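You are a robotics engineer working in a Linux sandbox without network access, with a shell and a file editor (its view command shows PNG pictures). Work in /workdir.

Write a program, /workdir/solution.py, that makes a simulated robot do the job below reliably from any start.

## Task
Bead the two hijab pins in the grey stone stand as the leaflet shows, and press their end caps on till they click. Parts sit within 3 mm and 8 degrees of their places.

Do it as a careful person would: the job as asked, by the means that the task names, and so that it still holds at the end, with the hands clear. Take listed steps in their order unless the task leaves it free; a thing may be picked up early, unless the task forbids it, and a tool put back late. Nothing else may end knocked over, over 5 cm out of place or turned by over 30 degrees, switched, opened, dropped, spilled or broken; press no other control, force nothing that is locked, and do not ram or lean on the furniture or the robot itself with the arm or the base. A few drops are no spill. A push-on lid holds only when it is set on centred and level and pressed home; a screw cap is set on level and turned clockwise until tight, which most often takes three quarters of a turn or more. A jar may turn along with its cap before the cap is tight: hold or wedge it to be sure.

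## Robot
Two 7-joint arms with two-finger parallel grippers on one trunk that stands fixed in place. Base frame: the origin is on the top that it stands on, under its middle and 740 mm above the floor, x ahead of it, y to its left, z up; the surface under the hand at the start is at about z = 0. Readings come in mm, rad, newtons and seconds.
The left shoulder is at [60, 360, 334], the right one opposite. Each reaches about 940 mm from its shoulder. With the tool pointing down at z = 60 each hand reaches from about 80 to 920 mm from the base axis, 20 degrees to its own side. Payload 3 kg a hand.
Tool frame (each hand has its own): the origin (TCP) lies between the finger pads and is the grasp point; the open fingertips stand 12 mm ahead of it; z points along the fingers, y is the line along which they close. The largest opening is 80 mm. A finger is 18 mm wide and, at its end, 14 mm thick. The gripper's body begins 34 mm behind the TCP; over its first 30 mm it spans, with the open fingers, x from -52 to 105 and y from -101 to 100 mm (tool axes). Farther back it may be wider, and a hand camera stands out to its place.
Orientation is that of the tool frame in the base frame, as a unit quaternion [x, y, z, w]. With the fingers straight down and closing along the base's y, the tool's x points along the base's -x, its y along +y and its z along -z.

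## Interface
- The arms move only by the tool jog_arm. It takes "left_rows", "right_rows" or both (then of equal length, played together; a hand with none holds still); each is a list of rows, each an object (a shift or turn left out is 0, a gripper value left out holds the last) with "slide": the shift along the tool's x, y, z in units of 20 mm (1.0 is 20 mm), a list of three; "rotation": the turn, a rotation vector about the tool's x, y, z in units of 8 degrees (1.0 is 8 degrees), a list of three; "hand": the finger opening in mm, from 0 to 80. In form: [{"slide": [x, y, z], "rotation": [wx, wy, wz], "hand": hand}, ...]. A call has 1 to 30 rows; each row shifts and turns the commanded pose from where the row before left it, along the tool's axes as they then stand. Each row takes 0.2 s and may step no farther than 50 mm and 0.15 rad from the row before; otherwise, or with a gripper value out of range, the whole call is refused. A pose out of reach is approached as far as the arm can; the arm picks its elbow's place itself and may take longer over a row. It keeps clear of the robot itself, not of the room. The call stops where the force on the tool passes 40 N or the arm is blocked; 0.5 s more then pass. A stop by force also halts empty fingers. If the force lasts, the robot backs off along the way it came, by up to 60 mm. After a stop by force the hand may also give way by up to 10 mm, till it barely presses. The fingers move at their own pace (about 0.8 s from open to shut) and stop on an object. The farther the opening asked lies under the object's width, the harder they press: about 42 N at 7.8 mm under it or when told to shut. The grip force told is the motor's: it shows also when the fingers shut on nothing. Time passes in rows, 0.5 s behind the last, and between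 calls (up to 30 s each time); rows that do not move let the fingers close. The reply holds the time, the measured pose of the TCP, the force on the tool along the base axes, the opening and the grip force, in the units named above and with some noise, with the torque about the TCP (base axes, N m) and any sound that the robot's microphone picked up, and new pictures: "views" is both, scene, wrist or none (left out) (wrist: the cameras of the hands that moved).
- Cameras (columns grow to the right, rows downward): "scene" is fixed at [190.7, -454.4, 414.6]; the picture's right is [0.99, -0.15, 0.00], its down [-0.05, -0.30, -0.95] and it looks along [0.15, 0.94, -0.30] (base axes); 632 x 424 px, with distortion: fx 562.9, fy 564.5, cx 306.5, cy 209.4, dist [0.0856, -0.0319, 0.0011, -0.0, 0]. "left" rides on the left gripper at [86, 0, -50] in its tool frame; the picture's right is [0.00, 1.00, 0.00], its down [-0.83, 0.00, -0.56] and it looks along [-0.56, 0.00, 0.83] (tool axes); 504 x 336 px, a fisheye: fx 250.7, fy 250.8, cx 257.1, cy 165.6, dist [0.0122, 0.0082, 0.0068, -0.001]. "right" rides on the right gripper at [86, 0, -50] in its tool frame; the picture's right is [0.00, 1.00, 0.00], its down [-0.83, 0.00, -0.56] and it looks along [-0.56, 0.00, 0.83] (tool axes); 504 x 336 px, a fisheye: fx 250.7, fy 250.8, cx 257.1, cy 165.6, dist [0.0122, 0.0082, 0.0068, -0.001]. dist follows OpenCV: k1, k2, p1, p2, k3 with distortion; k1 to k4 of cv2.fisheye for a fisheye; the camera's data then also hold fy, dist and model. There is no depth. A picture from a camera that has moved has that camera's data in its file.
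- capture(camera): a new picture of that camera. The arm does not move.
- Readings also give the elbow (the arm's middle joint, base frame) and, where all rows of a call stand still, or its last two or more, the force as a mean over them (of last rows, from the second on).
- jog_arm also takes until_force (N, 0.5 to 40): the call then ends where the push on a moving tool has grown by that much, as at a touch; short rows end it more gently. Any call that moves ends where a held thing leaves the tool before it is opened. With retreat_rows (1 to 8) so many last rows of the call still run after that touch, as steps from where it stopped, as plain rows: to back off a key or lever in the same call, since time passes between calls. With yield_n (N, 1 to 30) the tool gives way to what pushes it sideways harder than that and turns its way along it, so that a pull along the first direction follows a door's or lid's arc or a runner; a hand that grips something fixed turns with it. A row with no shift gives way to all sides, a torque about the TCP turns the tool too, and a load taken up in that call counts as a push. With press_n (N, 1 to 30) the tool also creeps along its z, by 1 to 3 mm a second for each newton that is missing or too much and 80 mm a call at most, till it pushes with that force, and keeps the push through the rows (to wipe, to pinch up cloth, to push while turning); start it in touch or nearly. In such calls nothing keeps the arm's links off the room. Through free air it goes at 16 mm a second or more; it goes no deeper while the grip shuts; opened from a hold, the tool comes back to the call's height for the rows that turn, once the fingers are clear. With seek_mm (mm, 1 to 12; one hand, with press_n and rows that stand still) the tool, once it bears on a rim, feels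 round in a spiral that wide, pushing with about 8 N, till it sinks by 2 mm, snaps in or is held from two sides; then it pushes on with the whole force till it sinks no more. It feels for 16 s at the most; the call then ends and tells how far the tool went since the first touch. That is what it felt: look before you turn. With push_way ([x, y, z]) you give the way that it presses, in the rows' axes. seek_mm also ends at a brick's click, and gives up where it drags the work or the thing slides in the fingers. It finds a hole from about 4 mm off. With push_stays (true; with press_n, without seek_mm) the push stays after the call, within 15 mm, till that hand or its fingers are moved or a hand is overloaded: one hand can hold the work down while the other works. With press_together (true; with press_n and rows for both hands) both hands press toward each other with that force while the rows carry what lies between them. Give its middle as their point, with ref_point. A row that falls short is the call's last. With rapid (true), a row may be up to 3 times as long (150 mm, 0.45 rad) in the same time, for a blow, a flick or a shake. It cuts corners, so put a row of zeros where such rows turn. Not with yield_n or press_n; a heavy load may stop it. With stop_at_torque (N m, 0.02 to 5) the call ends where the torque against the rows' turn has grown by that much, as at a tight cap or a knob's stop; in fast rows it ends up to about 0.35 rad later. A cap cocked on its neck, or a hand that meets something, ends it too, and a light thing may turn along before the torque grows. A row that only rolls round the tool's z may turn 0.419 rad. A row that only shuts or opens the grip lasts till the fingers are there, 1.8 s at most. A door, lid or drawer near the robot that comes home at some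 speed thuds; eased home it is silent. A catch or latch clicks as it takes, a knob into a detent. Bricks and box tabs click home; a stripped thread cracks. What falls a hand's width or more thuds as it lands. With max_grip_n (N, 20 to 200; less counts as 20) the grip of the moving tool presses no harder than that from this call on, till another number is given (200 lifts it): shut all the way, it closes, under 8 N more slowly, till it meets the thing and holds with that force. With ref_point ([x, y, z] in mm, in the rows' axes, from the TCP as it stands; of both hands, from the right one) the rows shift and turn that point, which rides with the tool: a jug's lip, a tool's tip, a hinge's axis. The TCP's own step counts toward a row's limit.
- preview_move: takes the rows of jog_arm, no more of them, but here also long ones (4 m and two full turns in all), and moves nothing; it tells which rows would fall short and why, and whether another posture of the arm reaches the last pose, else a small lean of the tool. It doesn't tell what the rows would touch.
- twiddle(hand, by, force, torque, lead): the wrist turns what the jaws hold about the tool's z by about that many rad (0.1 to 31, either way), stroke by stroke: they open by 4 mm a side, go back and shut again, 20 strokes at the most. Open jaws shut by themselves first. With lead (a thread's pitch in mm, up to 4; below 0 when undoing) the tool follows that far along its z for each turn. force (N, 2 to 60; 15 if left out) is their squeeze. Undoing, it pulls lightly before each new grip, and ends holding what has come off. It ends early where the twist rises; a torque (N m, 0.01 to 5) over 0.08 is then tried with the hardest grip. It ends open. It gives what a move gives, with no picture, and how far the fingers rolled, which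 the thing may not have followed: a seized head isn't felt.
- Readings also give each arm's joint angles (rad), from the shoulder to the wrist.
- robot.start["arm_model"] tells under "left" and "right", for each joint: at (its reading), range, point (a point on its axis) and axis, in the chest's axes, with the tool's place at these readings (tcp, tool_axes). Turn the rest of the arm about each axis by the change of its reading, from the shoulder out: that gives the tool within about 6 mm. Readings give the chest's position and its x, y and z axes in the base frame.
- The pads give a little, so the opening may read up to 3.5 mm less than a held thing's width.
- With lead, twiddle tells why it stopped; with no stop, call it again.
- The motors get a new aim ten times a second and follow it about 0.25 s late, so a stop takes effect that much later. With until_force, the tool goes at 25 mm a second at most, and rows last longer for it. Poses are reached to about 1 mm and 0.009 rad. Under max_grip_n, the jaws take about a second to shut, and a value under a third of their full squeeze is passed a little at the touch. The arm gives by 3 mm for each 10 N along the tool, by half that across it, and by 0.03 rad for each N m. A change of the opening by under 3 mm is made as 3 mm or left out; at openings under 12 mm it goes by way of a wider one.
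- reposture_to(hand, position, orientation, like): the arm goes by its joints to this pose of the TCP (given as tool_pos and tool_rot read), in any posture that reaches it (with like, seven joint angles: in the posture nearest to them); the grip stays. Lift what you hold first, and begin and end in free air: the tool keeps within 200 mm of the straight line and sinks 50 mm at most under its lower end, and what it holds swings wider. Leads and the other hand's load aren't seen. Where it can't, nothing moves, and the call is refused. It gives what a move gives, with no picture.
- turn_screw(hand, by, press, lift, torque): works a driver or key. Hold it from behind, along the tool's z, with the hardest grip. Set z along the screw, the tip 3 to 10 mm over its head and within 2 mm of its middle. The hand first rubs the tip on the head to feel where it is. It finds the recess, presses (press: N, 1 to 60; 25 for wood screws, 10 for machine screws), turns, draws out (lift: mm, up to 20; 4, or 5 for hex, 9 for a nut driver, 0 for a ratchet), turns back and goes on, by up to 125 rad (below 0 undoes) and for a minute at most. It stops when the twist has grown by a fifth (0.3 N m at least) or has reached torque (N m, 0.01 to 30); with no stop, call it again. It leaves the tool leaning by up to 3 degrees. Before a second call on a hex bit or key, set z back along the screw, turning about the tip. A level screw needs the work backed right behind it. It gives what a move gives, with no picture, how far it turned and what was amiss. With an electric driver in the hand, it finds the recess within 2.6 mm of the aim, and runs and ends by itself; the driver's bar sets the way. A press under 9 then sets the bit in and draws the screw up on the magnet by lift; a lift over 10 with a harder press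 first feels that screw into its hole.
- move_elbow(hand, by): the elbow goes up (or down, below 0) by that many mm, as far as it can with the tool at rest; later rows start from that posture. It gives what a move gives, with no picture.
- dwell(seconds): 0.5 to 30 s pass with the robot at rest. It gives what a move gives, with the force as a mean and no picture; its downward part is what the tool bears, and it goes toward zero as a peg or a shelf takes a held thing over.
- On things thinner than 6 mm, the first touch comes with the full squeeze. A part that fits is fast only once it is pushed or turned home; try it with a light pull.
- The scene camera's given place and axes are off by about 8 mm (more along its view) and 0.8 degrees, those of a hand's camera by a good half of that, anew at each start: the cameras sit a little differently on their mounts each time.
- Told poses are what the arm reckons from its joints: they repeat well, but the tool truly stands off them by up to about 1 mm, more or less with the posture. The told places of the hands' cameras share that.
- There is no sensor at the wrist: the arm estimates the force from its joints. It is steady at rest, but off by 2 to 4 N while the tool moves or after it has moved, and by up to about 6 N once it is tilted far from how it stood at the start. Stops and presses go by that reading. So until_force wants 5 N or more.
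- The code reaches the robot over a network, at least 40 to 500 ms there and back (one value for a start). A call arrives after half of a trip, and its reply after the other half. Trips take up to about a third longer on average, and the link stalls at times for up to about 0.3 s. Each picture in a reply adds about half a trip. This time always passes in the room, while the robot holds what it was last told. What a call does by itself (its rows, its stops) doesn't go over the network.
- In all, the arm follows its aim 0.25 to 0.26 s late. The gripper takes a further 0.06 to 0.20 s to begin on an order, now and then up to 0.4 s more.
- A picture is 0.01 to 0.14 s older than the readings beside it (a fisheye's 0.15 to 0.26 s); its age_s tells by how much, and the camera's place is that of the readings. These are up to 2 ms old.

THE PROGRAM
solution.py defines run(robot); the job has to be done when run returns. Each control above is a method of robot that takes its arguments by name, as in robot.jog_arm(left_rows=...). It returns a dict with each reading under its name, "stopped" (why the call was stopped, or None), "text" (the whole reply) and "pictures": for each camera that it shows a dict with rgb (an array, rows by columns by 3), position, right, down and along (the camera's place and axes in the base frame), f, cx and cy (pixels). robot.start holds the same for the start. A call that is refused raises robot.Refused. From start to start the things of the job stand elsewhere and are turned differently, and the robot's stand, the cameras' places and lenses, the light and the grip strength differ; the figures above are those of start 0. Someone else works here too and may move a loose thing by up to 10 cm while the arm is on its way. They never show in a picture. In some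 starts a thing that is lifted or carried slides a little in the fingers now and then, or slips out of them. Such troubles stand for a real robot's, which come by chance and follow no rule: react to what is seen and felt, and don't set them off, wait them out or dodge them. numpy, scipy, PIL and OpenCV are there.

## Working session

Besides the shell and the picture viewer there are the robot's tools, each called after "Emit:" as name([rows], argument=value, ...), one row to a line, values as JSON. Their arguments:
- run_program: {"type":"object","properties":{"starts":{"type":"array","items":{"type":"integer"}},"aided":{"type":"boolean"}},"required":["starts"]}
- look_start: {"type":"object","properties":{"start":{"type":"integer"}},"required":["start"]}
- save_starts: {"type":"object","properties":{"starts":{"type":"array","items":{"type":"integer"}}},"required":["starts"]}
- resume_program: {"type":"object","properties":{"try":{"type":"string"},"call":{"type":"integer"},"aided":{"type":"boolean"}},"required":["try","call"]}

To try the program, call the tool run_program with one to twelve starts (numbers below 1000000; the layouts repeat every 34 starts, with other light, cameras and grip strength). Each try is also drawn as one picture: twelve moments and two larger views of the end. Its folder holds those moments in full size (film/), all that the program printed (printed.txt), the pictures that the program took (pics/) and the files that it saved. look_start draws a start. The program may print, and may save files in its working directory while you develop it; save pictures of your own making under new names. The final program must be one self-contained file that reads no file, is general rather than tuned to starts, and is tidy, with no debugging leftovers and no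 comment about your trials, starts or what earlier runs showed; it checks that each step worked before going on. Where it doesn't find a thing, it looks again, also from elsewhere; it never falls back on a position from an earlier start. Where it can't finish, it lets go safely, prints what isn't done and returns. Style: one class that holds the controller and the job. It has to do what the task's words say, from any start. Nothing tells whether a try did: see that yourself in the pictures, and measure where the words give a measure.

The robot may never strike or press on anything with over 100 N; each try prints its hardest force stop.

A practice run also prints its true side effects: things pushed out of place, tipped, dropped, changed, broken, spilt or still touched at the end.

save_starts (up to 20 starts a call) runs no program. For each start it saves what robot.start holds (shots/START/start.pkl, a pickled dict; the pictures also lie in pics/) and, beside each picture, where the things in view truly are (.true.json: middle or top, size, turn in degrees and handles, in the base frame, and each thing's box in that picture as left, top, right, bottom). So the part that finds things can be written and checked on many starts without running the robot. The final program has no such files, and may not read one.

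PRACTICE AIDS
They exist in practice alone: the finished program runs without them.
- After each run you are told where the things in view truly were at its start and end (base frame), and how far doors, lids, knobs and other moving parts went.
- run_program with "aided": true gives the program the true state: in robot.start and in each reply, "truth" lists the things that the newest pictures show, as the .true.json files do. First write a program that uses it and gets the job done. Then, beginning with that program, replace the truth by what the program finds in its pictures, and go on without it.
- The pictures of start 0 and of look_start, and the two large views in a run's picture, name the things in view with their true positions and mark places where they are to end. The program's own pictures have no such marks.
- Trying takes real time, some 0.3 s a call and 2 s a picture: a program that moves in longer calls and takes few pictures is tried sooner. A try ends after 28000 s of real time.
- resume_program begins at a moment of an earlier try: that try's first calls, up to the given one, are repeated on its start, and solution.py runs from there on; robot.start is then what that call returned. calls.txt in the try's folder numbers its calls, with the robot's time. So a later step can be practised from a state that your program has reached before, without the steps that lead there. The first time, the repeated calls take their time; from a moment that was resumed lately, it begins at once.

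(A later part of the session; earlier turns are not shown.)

View /workdir/runs/048_start231/film.png

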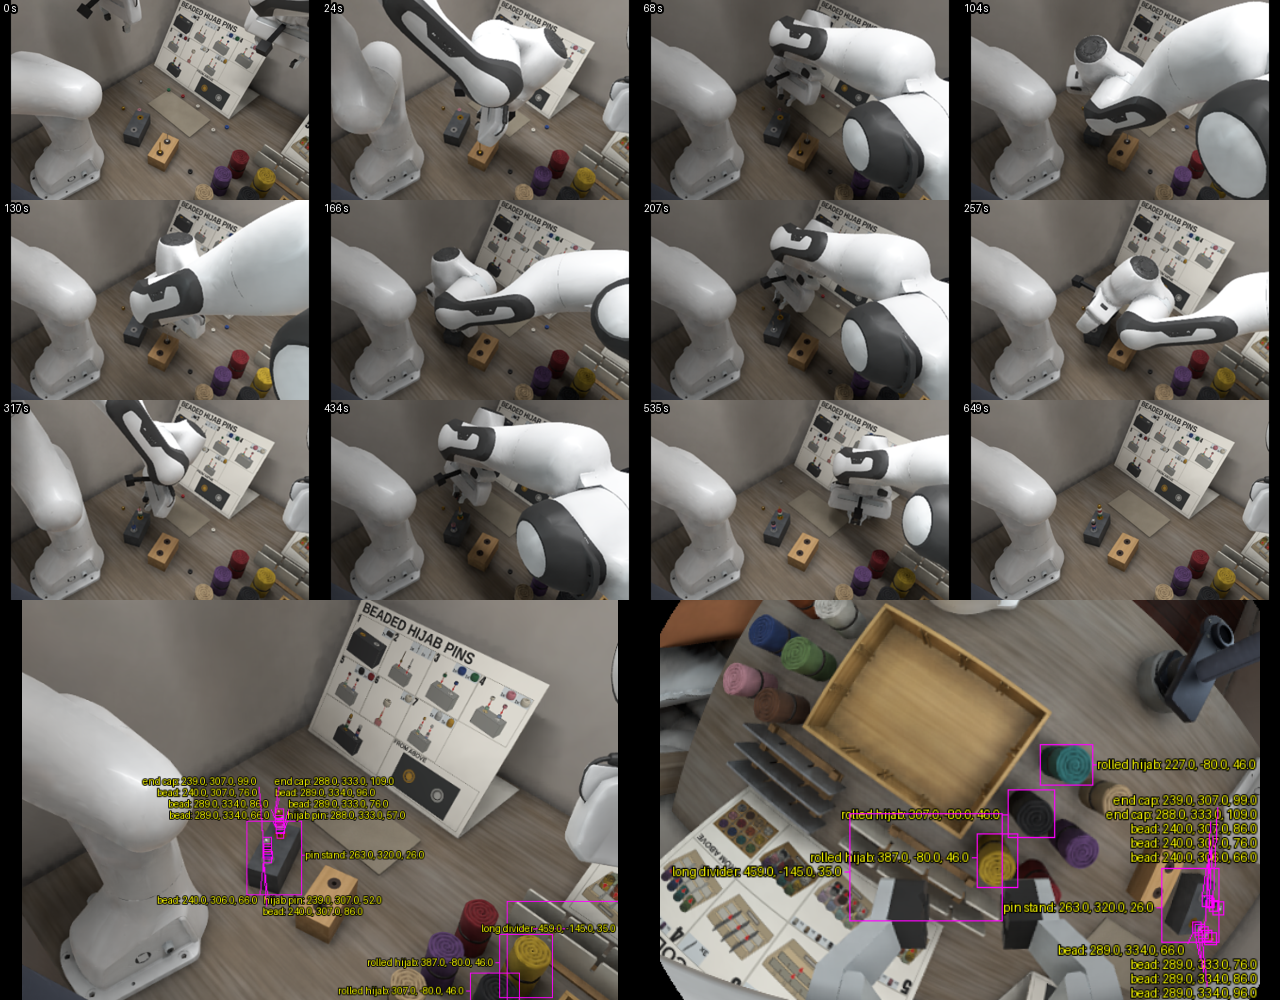

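Emit:
run_program(starts=[238,239,240,241,242,243,244,245,246,247,248,249], aided=true)

```text
start 238: the program ran to its end; ended at 639 s after 516 calls; force stops 0; side effects: none; picture: runs/049_start238/film.png
truly, at the start (base frame, mm): pin stand middle [347.0, 565.0, 26.0], turned -4.0 degrees; hijab pin middle [233.0, 190.0, 55.0], turned -65.0 degrees; bead middle [541.0, 291.0, 5.0], turned 4.0 degrees; bead middle [546.0, 408.0, 5.0], turned -148.0 degrees; bead middle [399.0, 415.0, 10.0], turned -40.0 degrees; bead middle [561.0, 345.0, 5.0], turned -157.0 degrees; hijab pin middle [276.0, 210.0, 50.0], turned -65.0 degrees; bead middle [545.0, 480.0, 5.0], turned -164.0 degrees; bead middle [484.0, 326.0, 10.0], turned 94.0 degrees; bead middle [359.0, 336.0, 8.0], turned -108.0 degrees; end cap middle [193.0, 514.0, 7.0], turned 74.0 degrees; end cap middle [307.0, 371.0, 7.0], turned 167.0 degrees; rolled hijab middle [437.0, 50.0, 46.0], turned -115.0 degrees; rolled hijab middle [437.0, -30.0, 46.0], turned 44.0 degrees; long divider middle [509.0, -95.0, 35.0], turned -90.0 degrees; long divider middle [544.0, -95.0, 35.0], turned -90.0 degrees
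truly, at the end (base frame, mm): pin stand middle [347.0, 565.0, 26.0], turned -4.0 degrees; bead middle [318.0, 568.0, 66.0], turned 29.0 degrees; bead middle [320.0, 567.0, 96.0], turned 17.0 degrees; bead middle [318.0, 567.0, 86.0], turned -147.0 degrees; bead middle [319.0, 567.0, 76.0], turned -80.0 degrees; bead middle [376.0, 564.0, 66.0], turned -37.0 degrees; bead middle [375.0, 564.0, 76.0], turned 63.0 degrees; bead middle [376.0, 564.0, 86.0], turned -134.0 degrees; end cap middle [319.0, 568.0, 109.0], turned 24.0 degrees; end cap middle [375.0, 563.0, 99.0], turned 117.0 degrees; bamboo organiser middle [336.0, -220.0, 32.0], turned -90.0 degrees; rolled hijab middle [357.0, -30.0, 46.0], turned -23.0 degrees; rolled hijab middle [277.0, -30.0, 46.0], turned -90.0 degrees; rolled hijab middle [437.0, -30.0, 46.0], turned 44.0 degrees; long divider middle [509.0, -95.0, 35.0], turned -90.0 degrees; rolled hijab middle [357.0, 50.0, 46.0], turned 178.0 degrees
Both pins are beaded and capped.
cpu 68

start 239: the program ran to its end; ended at 698 s after 494 calls; force stops 0; side effects: none; picture: runs/049_start239/film.png
truly, at the start (base frame, mm): pin stand middle [269.0, 246.0, 26.0], turned -44.0 degrees; hijab pin middle [260.0, 94.0, 55.0], turned -106.0 degrees; bead middle [476.0, 132.0, 10.0], turned 148.0 degrees; bead middle [410.0, 35.0, 5.0], turned -61.0 degrees; bead middle [517.0, 171.0, 5.0], turned -91.0 degrees; bead middle [351.0, 354.0, 5.0], turned -161.0 degrees; hijab pin middle [307.0, 81.0, 50.0], turned -106.0 degrees; bead middle [387.0, 206.0, 10.0], turned 41.0 degrees; bead middle [475.0, 386.0, 5.0], turned -154.0 degrees; bead middle [467.0, 30.0, 5.0], turned -5.0 degrees; end cap middle [341.0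, 436.0, 7.0], turned -93.0 degrees; end cap middle [400.0, 451.0, 7.0], turned 136.0 degrees; long divider middle [494.0, -195.0, 35.0], turned -90.0 degrees; rolled hijab middle [387.0, -50.0, 46.0], turned -115.0 degrees; long divider middle [459.0, -195.0, 35.0], turned -90.0 degrees; rolled hijab middle [387.0, -130.0, 46.0], turned 44.0 degrees
truly, at the end (base frame, mm): pin stand middle [269.0, 246.0, 26.0], turned -44.0 degrees; bead middle [249.0, 266.0, 66.0], turned -1.0 degrees; bead middle [248.0, 266.0, 96.0], turned -119.0 degrees; bead middle [249.0, 266.0, 86.0], turned 140.0 degrees; bead middle [250.0, 266.0, 76.0], turned -64.0 degrees; bead middle [290.0, 226.0, 66.0], turned 34.0 degrees; bead middle [290.0, 226.0, 76.0], turned -13.0 degrees; bead middle [290.0, 227.0, 86.0], turned -35.0 degrees; end cap middle [249.0, 266.0, 109.0], turned 18.0 degrees; end cap middle [290.0, 226.0, 99.0], turned 167.0 degrees; rolled hijab middle [307.0, -130.0, 46.0], turned -23.0 degrees; rolled hijab middle [387.0, -130.0, 46.0], turned 44.0 degrees; rolled hijab middle [227.0, -130.0, 46.0], turned -90.0 degrees; rolled hijab middle [307.0, -50.0, 46.0], turned 178.0 degrees; rolled hijab middle [387.0, -50.0, 46.0], turned -115.0 degrees; rolled hijab middle [227.0, -50.0, 46.0], turned 111.0 degrees
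Setback: the fingers did not close rightly on the blue bead.
Both pins are beaded and capped.
cpu 42

start 240: the program ran to its end; ended at 542 s after 454 calls; force stops 0; side effects: none; picture: runs/049_start240/film.png
truly, at the start (base frame, mm): pin stand middle [238.0, 266.0, 26.0], turned -78.0 degrees; hijab pin middle [254.0, 131.0, 55.0], turned -65.0 degrees; bead middle [418.0, 401.0, 5.0], turned -48.0 degrees; bead middle [509.0, 310.0, 10.0], turned -152.0 degrees; bead middle [527.0, 382.0, 10.0], turned 157.0 degrees; bead middle [512.0, 484.0, 5.0], turned -56.0 degrees; hijab pin middle [298.0, 151.0, 50.0], turned -65.0 degrees; bead middle [312.0, 382.0, 5.0], turned 172.0 degrees; bead middle [388.0, 513.0, 5.0], turned -61.0 degrees; bead middle [392.0, 276.0, 5.0], turned -172.0 degrees; end cap middle [343.0, 341.0, 7.0], turned -74.0 degrees; end cap middle [330.0, 468.0, 7.0], turned -103.0 degrees; rolled hijab middle [437.0, 0.0, 46.0], turned -115.0 degrees; rolled hijab middle [437.0, -80.0, 46.0], turned 44.0 degrees; leaflet middle [677.0, 251.0, 133.0], turned -85.0 degrees; rolled hijab middle [357.0, 0.0, 46.0], turned 178.0 degrees
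truly, at the end (base frame, mm): pin stand middle [238.0, 266.0, 26.0], turned -78.0 degrees; bead middle [233.0, 294.0, 66.0], turned 52.0 degrees; bead middle [233.0, 294.0, 96.0], turned 39.0 degrees; bead middle [232.0, 293.0, 86.0], turned 31.0 degrees; bead middle [232.0, 293.0, 76.0], turned 139.0 degrees; bead middle [243.0, 238.0, 66.0], turned -62.0 degrees; bead middle [243.0, 238.0, 76.0], turned -42.0 degrees; bead middle [243.0, 238.0, 86.0], turned 170.0 degrees; end cap middle [232.0, 293.0, 109.0], turned -24.0 degrees; end cap middle [243.0, 238.0, 99.0], turned -144.0 degrees; rolled hijab middle [357.0, -80.0, 46.0], turned -23.0 degrees; rolled hijab middle [277.0, -80.0, 46.0], turned -90.0 degrees; rolled hijab middle [437.0, -80.0, 46.0], turned 44.0 degrees; bamboo organiser middle [336.0, -270.0, 32.0], turned -90.0 degrees; rolled hijab middle [357.0, 0.0, 46.0], turned 178.0 degrees; rolled hijab middle [277.0, 0.0, 46.0], turned 111.0 degrees
Both pins are beaded and capped.
cpu 42

start 241: the program ran to its end; ended at 561 s after 455 calls; force stops 0; side effects: none; picture: runs/049_start241/film.png
truly, at the start (base frame, mm): pin stand middle [244.0, 347.0, 26.0], turned -27.0 degrees; hijab pin middle [249.0, 190.0, 55.0], turned -98.0 degrees; bead middle [278.0, 74.0, 5.0], turned 124.0 degrees; bead middle [448.0, 67.0, 5.0], turned 119.0 degrees; bead middle [462.0, 371.0, 10.0], turned 134.0 degrees; bead middle [510.0, 132.0, 5.0], turned -60.0 degrees; hijab pin middle [296.0, 184.0, 50.0], turned -98.0 degrees; bead middle [396.0, 204.0, 10.0], turned -85.0 degrees; bead middle [475.0, 267.0, 10.0], turned 112.0 degrees; bead middle [421.0, 434.0, 5.0], turned -173.0 degrees; end cap middle [279.0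, 470.0, 7.0], turned 108.0 degrees; end cap middle [336.0, 463.0, 7.0], turned -66.0 degrees; rolled hijab middle [387.0, -50.0, 46.0], turned -115.0 degrees; leaflet middle [643.0, 276.0, 133.0], turned -89.0 degrees; long divider middle [494.0, -195.0, 35.0], turned -90.0 degrees; long divider middle [459.0, -195.0, 35.0], turned -90.0 degrees
truly, at the end (base frame, mm): pin stand middle [244.0, 347.0, 26.0], turned -27.0 degrees; bead middle [219.0, 359.0, 66.0], turned -21.0 degrees; bead middle [219.0, 359.0, 76.0], turned 37.0 degrees; bead middle [219.0, 359.0, 86.0], turned -138.0 degrees; bead middle [220.0, 359.0, 96.0], turned 141.0 degrees; bead middle [268.0, 335.0, 66.0], turned -87.0 degrees; bead middle [268.0, 335.0, 76.0], turned -42.0 degrees; bead middle [268.0, 335.0, 86.0], turned -145.0 degrees; end cap middle [219.0, 359.0, 109.0], turned -163.0 degrees; end cap middle [268.0, 334.0, 99.0], turned 12.0 degrees; rolled hijab middle [307.0, -130.0, 46.0], turned -23.0 degrees; rolled hijab middle [387.0, -130.0, 46.0], turned 44.0 degrees; rolled hijab middle [227.0, -130.0, 46.0], turned -90.0 degrees; rolled hijab middle [307.0, -50.0, 46.0], turned 178.0 degrees; rolled hijab middle [387.0, -50.0, 46.0], turned -115.0 degrees; long divider middle [459.0, -195.0, 35.0], turned -90.0 degrees
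Both pins are beaded and capped.
cpu 46

start 242: the program ran to its end; ended at 606 s after 487 calls; force stops 0; side effects: none; picture: runs/049_start242/film.png
truly, at the start (base frame, mm): pin stand middle [232.0, 305.0, 26.0], turned -162.0 degrees; hijab pin middle [318.0, 205.0, 55.0], turned -84.0 degrees; bead middle [402.0, 307.0, 5.0], turned 43.0 degrees; bead middle [324.0, 520.0, 5.0], turned -133.0 degrees; bead middle [546.0, 145.0, 5.0], turned -153.0 degrees; bead middle [462.0, 145.0, 5.0], turned 23.0 degrees; hijab pin middle [366.0, 210.0, 50.0], turned -84.0 degrees; bead middle [509.0, 206.0, 10.0], turned -99.0 degrees; bead middle [366.0, 477.0, 5.0], turned -35.0 degrees; bead middle [558.0, 463.0, 5.0], turned 130.0 degrees; end cap middle [178.0, 407.0, 7.0], turned -100.0 degrees; end cap middle [338.0, 359.0, 7.0], turned -135.0 degrees; rolled hijab middle [437.0, 0.0, 46.0], turned -115.0 degrees; rolled hijab middle [357.0, 0.0, 46.0], turned 178.0 degrees; rolled hijab middle [437.0, -80.0, 46.0], turned 44.0 degrees; rolled hijab middle [357.0, -80.0, 46.0], turned -23.0 degrees
truly, at the end (base frame, mm): pin stand middle [232.0, 305.0, 26.0], turned -162.0 degrees; hijab pin middle [258.0, 313.0, 57.0], turned 131.0 degrees; bead middle [258.0, 313.0, 66.0], turned 14.0 degrees; bead middle [259.0, 313.0, 96.0], turned -92.0 degrees; bead middle [259.0, 313.0, 86.0], turned -175.0 degrees; bead middle [259.0, 313.0, 76.0], turned 52.0 degrees; bead middle [204.0, 296.0, 66.0], turned 32.0 degrees; bead middle [206.0, 296.0, 76.0], turned -92.0 degrees; bead middle [205.0, 295.0, 86.0], turned -110.0 degrees; end cap middle [258.0, 313.0, 109.0], turned -155.0 degrees; end cap middle [205.0, 296.0,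 99.0], turned 133.0 degrees; rolled hijab middle [357.0, -80.0, 46.0], turned -23.0 degrees; rolled hijab middle [277.0, -80.0, 46.0], turned -90.0 degrees; rolled hijab middle [437.0, -80.0, 46.0], turned 44.0 degrees; bamboo organiser middle [336.0, -270.0, 32.0], turned -90.0 degrees; rolled hijab middle [357.0, 0.0, 46.0], turned 178.0 degrees
Both pins are beaded and capped.
cpu 42

start 243: the program ran to its end; ended at 641 s after 462 calls; force stops 0; side effects: none; picture: runs/049_start243/film.png
truly, at the start (base frame, mm): pin stand middle [262.0, 346.0, 26.0], turned 167.0 degrees; hijab pin middle [318.0, 160.0, 55.0], turned -80.0 degrees; bead middle [540.0, 454.0, 5.0], turned -34.0 degrees; bead middle [381.0, 318.0, 5.0], turned 6.0 degrees; bead middle [343.0, 98.0, 5.0], turned -22.0 degrees; bead middle [481.0, 277.0, 10.0], turned 178.0 degrees; hijab pin middle [365.0, 168.0, 50.0], turned -80.0 degrees; bead middle [241.0, 145.0, 5.0], turned 113.0 degrees; bead middle [262.0, 242.0, 5.0], turned -102.0 degrees; bead middle [522.0, 136.0, 5.0], turned 92.0 degrees; end cap middle [205.0, 484.0, 7.0], turned -17.0 degrees; end cap middle [389.0, 239.0, 7.0], turned 65.0 degrees; rolled hijab middle [437.0, 0.0, 46.0], turned -115.0 degrees; rolled hijab middle [437.0, -80.0, 46.0], turned 44.0 degrees; long divider middle [544.0, -145.0, 35.0], turned -90.0 degrees; long divider middle [509.0, -145.0, 35.0], turned -90.0 degrees
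truly, at the end (base frame, mm): pin stand middle [262.0, 346.0, 26.0], turned 167.0 degrees; hijab pin middle [289.0, 340.0, 57.0], turned -22.0 degrees; bead middle [290.0, 341.0, 66.0], turned -175.0 degrees; bead middle [289.0, 339.0, 76.0], turned 25.0 degrees; bead middle [289.0, 340.0, 86.0], turned 108.0 degrees; bead middle [290.0, 340.0, 96.0], turned -152.0 degrees; hijab pin middle [235.0, 352.0, 52.0], turned -52.0 degrees; bead middle [235.0, 352.0, 66.0], turned -87.0 degrees; bead middle [235.0, 352.0, 76.0], turned 179.0 degrees; bead middle [235.0, 352.0, 86.0], turned 112.0 degrees; end cap middle [289.0, 340.0, 109.0], turned -36.0 degrees; end cap middle [235.0, 352.0, 99.0], turned 147.0 degrees; rolled hijab middle [357.0, -80.0, 46.0], turned -23.0 degrees; rolled hijab middle [277.0, -80.0, 46.0], turned -90.0 degrees; rolled hijab middle [437.0, -80.0, 46.0], turned 44.0 degrees; bamboo organiser middle [336.0, -270.0, 32.0], turned -90.0 degrees
Both pins are beaded and capped.
cpu 53

start 244: the program ran to its end; ended at 526 s after 418 calls; force stops 0; side effects: none; picture: runs/049_start244/film.png
truly, at the start (base frame, mm): pin stand middle [225.0, 424.0, 26.0], turned 128.0 degrees; hijab pin middle [265.0, 274.0, 55.0], turned -113.0 degrees; bead middle [465.0, 366.0, 10.0], turned 97.0 degrees; bead middle [502.0, 295.0, 10.0], turned 59.0 degrees; bead middle [450.0, 567.0, 5.0], turned 106.0 degrees; bead middle [322.0, 343.0, 5.0], turned 96.0 degrees; hijab pin middle [309.0, 256.0, 50.0], turned -113.0 degrees; bead middle [411.0, 192.0, 5.0], turned 24.0 degrees; bead middle [503.0, 429.0, 10.0], turned -138.0 degrees; bead middle [225.0, 569.0, 5.0], turned -100.0 degrees; end cap middle [315.0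, 440.0, 7.0], turned 113.0 degrees; end cap middle [396.0, 476.0, 7.0], turned -63.0 degrees; rolled hijab middle [437.0, 100.0, 46.0], turned -115.0 degrees; rolled hijab middle [437.0, 20.0, 46.0], turned 44.0 degrees; long divider middle [544.0, -45.0, 35.0], turned -90.0 degrees; long divider middle [509.0, -45.0, 35.0], turned -90.0 degrees
truly, at the end (base frame, mm): pin stand middle [225.0, 424.0, 26.0], turned 128.0 degrees; hijab pin middle [243.0, 402.0, 57.0], turned 7.0 degrees; bead middle [243.0, 402.0, 66.0], turned 86.0 degrees; bead middle [243.0, 402.0, 76.0], turned 33.0 degrees; bead middle [243.0, 402.0, 86.0], turned 122.0 degrees; bead middle [243.0, 402.0, 96.0], turned 65.0 degrees; hijab pin middle [208.0, 447.0, 52.0], turned -37.0 degrees; bead middle [209.0, 447.0, 66.0], turned 39.0 degrees; bead middle [208.0, 447.0, 76.0], turned 172.0 degrees; bead middle [208.0, 447.0, 86.0], turned -61.0 degrees; end cap middle [243.0, 402.0, 109.0], turned 133.0 degrees; end cap middle [208.0, 447.0, 99.0], turned -32.0 degrees; bamboo organiser middle [336.0, -170.0, 32.0], turned -90.0 degrees; rolled hijab middle [357.0, 20.0, 46.0], turned -23.0 degrees; rolled hijab middle [277.0, 20.0, 46.0], turned -90.0 degrees; rolled hijab middle [437.0, 20.0, 46.0], turned 44.0 degrees
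Both pins are beaded and capped.
cpu 44

start 245: the program ran to its end; ended at 703 s after 488 calls; force stops 0; side effects: none; picture: runs/049_start245/film.png
truly, at the start (base frame, mm): pin stand middle [435.0, 461.0, 26.0], turned -177.0 degrees; hijab pin middle [263.0, 205.0, 55.0], turned -78.0 degrees; bead middle [542.0, 262.0, 10.0], turned -45.0 degrees; bead middle [448.0, 193.0, 10.0], turned 105.0 degrees; bead middle [305.0, 345.0, 5.0], turned 52.0 degrees; bead middle [389.0, 366.0, 5.0], turned 140.0 degrees; hijab pin middle [310.0, 215.0, 50.0], turned -78.0 degrees; bead middle [499.0, 110.0, 5.0], turned 59.0 degrees; bead middle [155.0, 259.0, 5.0], turned -31.0 degrees; bead middle [505.0, 270.0, 10.0], turned 88.0 degrees; end cap middle [156.0, 431.0, 7.0], turned -58.0 degrees; end cap middle [380.0, 299.0, 7.0], turned 20.0 degrees; rolled hijab middle [437.0, 0.0, 46.0], turned -115.0 degrees; rolled hijab middle [437.0, -80.0, 46.0], turned 44.0 degrees; rolled hijab middle [357.0, 0.0, 46.0], turned 178.0 degrees; leaflet middle [687.0, 334.0, 133.0], turned -94.0 degrees
truly, at the end (base frame, mm): pin stand middle [435.0, 461.0, 26.0], turned -176.0 degrees; hijab pin middle [462.0, 463.0, 57.0], turned 25.0 degrees; bead middle [462.0, 462.0, 66.0], turned 156.0 degrees; bead middle [463.0, 462.0, 76.0], turned 134.0 degrees; bead middle [462.0, 462.0, 86.0], turned 32.0 degrees; bead middle [463.0, 462.0, 96.0], turned -160.0 degrees; hijab pin middle [407.0, 460.0, 52.0], turned 112.0 degrees; bead middle [407.0, 460.0, 66.0], turned -163.0 degrees; bead middle [407.0, 460.0, 76.0], turned -89.0 degrees; bead middle [407.0, 459.0, 86.0], turned -11.0 degrees; end cap middle [462.0, 463.0, 109.0],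 turned 165.0 degrees; end cap middle [407.0, 460.0, 99.0], turned 58.0 degrees; rolled hijab middle [357.0, -80.0, 46.0], turned -23.0 degrees; rolled hijab middle [277.0, -80.0, 46.0], turned -90.0 degrees; rolled hijab middle [437.0, -80.0, 46.0], turned 44.0 degrees; bamboo organiser middle [336.0, -270.0, 32.0], turned -90.0 degrees
Both pins are beaded and capped.
cpu 52

start 246: the program ran to its end; ended at 801 s after 484 calls; force stops 0; side effects: none; picture: runs/049_start246/film.png
truly, at the start (base frame, mm): pin stand middle [215.0, 334.0, 26.0], turned -76.0 degrees; hijab pin middle [204.0, 215.0, 55.0], turned -108.0 degrees; bead middle [275.0, 420.0, 5.0], turned -96.0 degrees; bead middle [212.0, 105.0, 5.0], turned 100.0 degrees; bead middle [525.0, 247.0, 10.0], turned -108.0 degrees; bead middle [542.0, 122.0, 5.0], turned 136.0 degrees; hijab pin middle [249.0, 200.0, 50.0], turned -108.0 degrees; bead middle [314.0, 340.0, 5.0], turned -139.0 degrees; bead middle [538.0, 181.0, 10.0], turned -81.0 degrees; bead middle [397.0, 423.0, 5.0], turned -81.0 degrees; end cap middle [214.0, 458.0, 7.0], turned 105.0 degrees; end cap middle [442.0, 389.0, 7.0], turned 178.0 degrees; rolled hijab middle [437.0, 0.0, 46.0], turned -115.0 degrees; rolled hijab middle [437.0, -80.0, 46.0], turned 44.0 degrees; long divider middle [544.0, -145.0, 35.0], turned -90.0 degrees; long divider middle [509.0, -145.0, 35.0], turned -90.0 degrees
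truly, at the end (base frame, mm): pin stand middle [215.0, 334.0, 26.0], turned -76.0 degrees; hijab pin middle [208.0, 361.0, 57.0], turned -22.0 degrees; bead middle [208.0, 361.0, 66.0], turned -81.0 degrees; bead middle [209.0, 362.0, 96.0], turned -138.0 degrees; bead middle [208.0, 361.0, 86.0], turned 73.0 degrees; bead middle [208.0, 362.0, 76.0], turned -58.0 degrees; hijab pin middle [221.0, 306.0, 52.0], turned 175.0 degrees; bead middle [222.0, 306.0, 66.0], turned -112.0 degrees; bead middle [221.0, 307.0, 76.0], turned 117.0 degrees; bead middle [222.0, 306.0, 86.0], turned -22.0 degrees; end cap middle [208.0, 361.0, 109.0], turned 84.0 degrees; end cap middle [221.0, 306.0, 99.0], turned 178.0 degrees; rolled hijab middle [357.0, -80.0, 46.0], turned -23.0 degrees; rolled hijab middle [277.0, -80.0, 46.0], turned -90.0 degrees; rolled hijab middle [437.0, -80.0, 46.0], turned 44.0 degrees; bamboo organiser middle [336.0, -270.0, 32.0], turned -90.0 degrees
Both pins are beaded and capped.
cpu 54

start 247: the program ran to its end; ended at 582 s after 441 calls; force stops 0; side effects: none; picture: runs/049_start247/film.png
truly, at the start (base frame, mm): pin stand middle [70.0, 147.0, 26.0], turned -117.0 degrees; hijab pin middle [246.0, 90.0, 55.0], turned -84.0 degrees; bead middle [465.0, 397.0, 5.0], turned 31.0 degrees; bead middle [199.0, 277.0, 5.0], turned -31.0 degrees; bead middle [332.0, 290.0, 5.0], turned -154.0 degrees; bead middle [518.0, 233.0, 5.0], turned -159.0 degrees; hijab pin middle [293.0, 95.0, 50.0], turned -84.0 degrees; bead middle [263.0, 277.0, 5.0], turned 63.0 degrees; bead middle [415.0, 57.0, 5.0], turned 62.0 degrees; bead middle [264.0, 195.0, 5.0], turned 131.0 degrees; end cap middle [316.0, 408.0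, 7.0], turned 27.0 degrees; end cap middle [234.0, 326.0, 7.0], turned -55.0 degrees; leaflet middle [641.0, 270.0, 133.0], turned -90.0 degrees; rolled hijab middle [387.0, -50.0, 46.0], turned -115.0 degrees; bead board middle [437.0, 240.0, 3.0], turned -90.0 degrees; rolled hijab middle [387.0, -130.0, 46.0], turned 44.0 degrees
truly, at the end (base frame, mm): pin stand middle [70.0, 147.0, 26.0], turned -117.0 degrees; bead middle [82.0, 173.0, 66.0], turned 148.0 degrees; bead middle [83.0, 173.0, 76.0], turned -21.0 degrees; bead middle [83.0, 173.0, 86.0], turned -156.0 degrees; bead middle [83.0, 173.0, 96.0], turned 2.0 degrees; hijab pin middle [57.0, 123.0, 52.0], turned -81.0 degrees; bead middle [56.0, 122.0, 66.0], turned 114.0 degrees; bead middle [57.0, 123.0, 76.0], turned 44.0 degrees; bead middle [57.0, 122.0, 86.0], turned 99.0 degrees; end cap middle [83.0, 173.0, 109.0], turned 56.0 degrees; end cap middle [57.0, 123.0, 99.0], turned -25.0 degrees; rolled hijab middle [307.0, -130.0, 46.0], turned -23.0 degrees; rolled hijab middle [387.0, -130.0, 46.0], turned 44.0 degrees; rolled hijab middle [227.0, -130.0, 46.0], turned -90.0 degrees; rolled hijab middle [307.0, -50.0, 46.0], turned 178.0 degrees; rolled hijab middle [387.0, -50.0, 46.0], turned -115.0 degrees
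Both pins are beaded and capped.
cpu 55

start 248: the program ran to its end; ended at 553 s after 475 calls; force stops 0; side effects: none; picture: runs/049_start248/film.png
truly, at the start (base frame, mm): pin stand middle [294.0, 292.0, 26.0], turned 164.0 degrees; hijab pin middle [292.0, 133.0, 55.0], turned -71.0 degrees; bead middle [380.0, 345.0, 5.0], turned 16.0 degrees; bead middle [473.0, 156.0, 5.0], turned 73.0 degrees; bead middle [508.0, 209.0, 10.0], turned -165.0 degrees; bead middle [426.0, 482.0, 5.0], turned 15.0 degrees; hijab pin middle [338.0, 149.0, 50.0], turned -71.0 degrees; bead middle [388.0, 226.0, 5.0], turned -127.0 degrees; bead middle [416.0, 433.0, 5.0], turned 13.0 degrees; bead middle [349.0, 459.0, 5.0], turned 27.0 degrees; end cap middle [209.0, 356.0, 7.0], turned 154.0 degrees; end cap middle [472.0, 459.0, 7.0], turned -176.0 degrees; rolled hijab middle [437.0, 0.0, 46.0], turned -115.0 degrees; rolled hijab middle [437.0, -80.0, 46.0], turned 44.0 degrees; long divider middle [544.0, -145.0, 35.0], turned -90.0 degrees; leaflet middle [685.0, 274.0, 133.0], turned -91.0 degrees
truly, at the end (base frame, mm): pin stand middle [294.0, 292.0, 26.0], turned 164.0 degrees; hijab pin middle [321.0, 285.0, 57.0], turned -66.0 degrees; bead middle [321.0, 285.0, 66.0], turned 33.0 degrees; bead middle [321.0, 285.0, 76.0], turned 73.0 degrees; bead middle [321.0, 285.0, 86.0], turned -127.0 degrees; bead middle [321.0, 285.0, 96.0], turned 15.0 degrees; hijab pin middle [267.0, 300.0, 52.0], turned 64.0 degrees; bead middle [267.0, 300.0, 66.0], turned 82.0 degrees; bead middle [267.0, 300.0, 76.0], turned 141.0 degrees; bead middle [268.0, 299.0, 86.0], turned 117.0 degrees; end cap middle [321.0, 285.0, 109.0], turned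 -36.0 degrees; end cap middle [267.0, 300.0, 99.0], turned -167.0 degrees; rolled hijab middle [357.0, -80.0, 46.0], turned -23.0 degrees; rolled hijab middle [277.0, -80.0, 46.0], turned -90.0 degrees; rolled hijab middle [437.0, -80.0, 46.0], turned 44.0 degrees; bamboo organiser middle [336.0, -270.0, 32.0], turned -90.0 degrees
Both pins are beaded and capped.
cpu 46

start 249: the program ran to its end; ended at 868 s after 544 calls; force stops 0; side effects: none; picture: runs/049_start249/film.png
truly, at the start (base frame, mm): pin stand middle [307.0, 362.0, 26.0], turned 180.0 degrees; hijab pin middle [213.0, 283.0, 55.0], turned -100.0 degrees; bead middle [354.0, 520.0, 5.0], turned 147.0 degrees; bead middle [437.0, 315.0, 10.0], turned 95.0 degrees; bead middle [371.0, 442.0, 5.0], turned 127.0 degrees; bead middle [513.0, 186.0, 5.0], turned 100.0 degrees; hijab pin middle [260.0, 275.0, 50.0], turned -100.0 degrees; bead middle [429.0, 554.0, 5.0], turned 50.0 degrees; bead middle [497.0, 299.0, 10.0], turned 61.0 degrees; bead middle [313.0, 458.0, 5.0], turned 133.0 degrees; end cap middle [126.0, 445.0, 7.0], turned 174.0 degrees; end cap middle [374.0, 483.0, 7.0], turned 178.0 degrees; rolled hijab middle [437.0, 100.0, 46.0], turned -115.0 degrees; rolled hijab middle [437.0, 20.0, 46.0], turned 44.0 degrees; long divider middle [544.0, -45.0, 35.0], turned -90.0 degrees; long divider middle [509.0, -45.0, 35.0], turned -90.0 degrees
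truly, at the end (base frame, mm): pin stand middle [307.0, 362.0, 26.0], turned 180.0 degrees; hijab pin middle [335.0, 362.0, 57.0], turned -138.0 degrees; bead middle [335.0, 361.0, 66.0], turned 89.0 degrees; bead middle [335.0, 362.0, 76.0], turned 135.0 degrees; bead middle [336.0, 361.0, 86.0], turned 69.0 degrees; bead middle [335.0, 362.0, 96.0], turned 72.0 degrees; hijab pin middle [279.0, 362.0, 52.0], turned 110.0 degrees; bead middle [279.0, 362.0, 66.0], turned 73.0 degrees; bead middle [279.0, 363.0, 76.0], turned 107.0 degrees; bead middle [279.0, 363.0, 86.0], turned 110.0 degrees; end cap middle [335.0, 362.0, 109.0], turned 117.0 degrees; end cap middle [279.0, 362.0, 99.0], turned -170.0 degrees; bamboo organiser middle [336.0, -170.0, 32.0], turned -90.0 degrees; rolled hijab middle [357.0, 20.0, 46.0], turned -23.0 degrees; rolled hijab middle [277.0, 20.0, 46.0], turned -90.0 degrees; rolled hijab middle [437.0, 20.0, 46.0], turned 44.0 degrees
Both pins are beaded and capped.
cpu 66
```

```bash
cd /workdir; cat dev/mk.sh; sh dev/mk.sh final; wc solution.py; grep -n "log\b\|log(\|open(\|truth" solution.py | head; python -c "import ast;ast.parse(open('solution.py').read())"
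```

```text
cd /workdir; cat src/*.py > out/final.py; if [ "$1" = final ]; then cp out/final.py solution.py; else cat out/final.py dev/hook.py > solution.py; echo "$1" >> solution.py; fi; python3 -m py_compile solution.py && wc -l solution.py
1881 solution.py
  1881  12037 100498 solution.py
52:# How each part looks: log brightness against its surroundings, hue, unevenness.
380:            found.append([np.log((middle[0] + 0.02) / (np.median(outer[:, 0]) + 0.02)), *self.hue(middle),
452:            feature, limit, count, least = np.log(top[..., 0] + 0.05), 0.015, 1, 0.15
479:        x, y, light = points[:, 0, 0], points[0, :, 1], np.log(top[..., 0] + 0.05)
```

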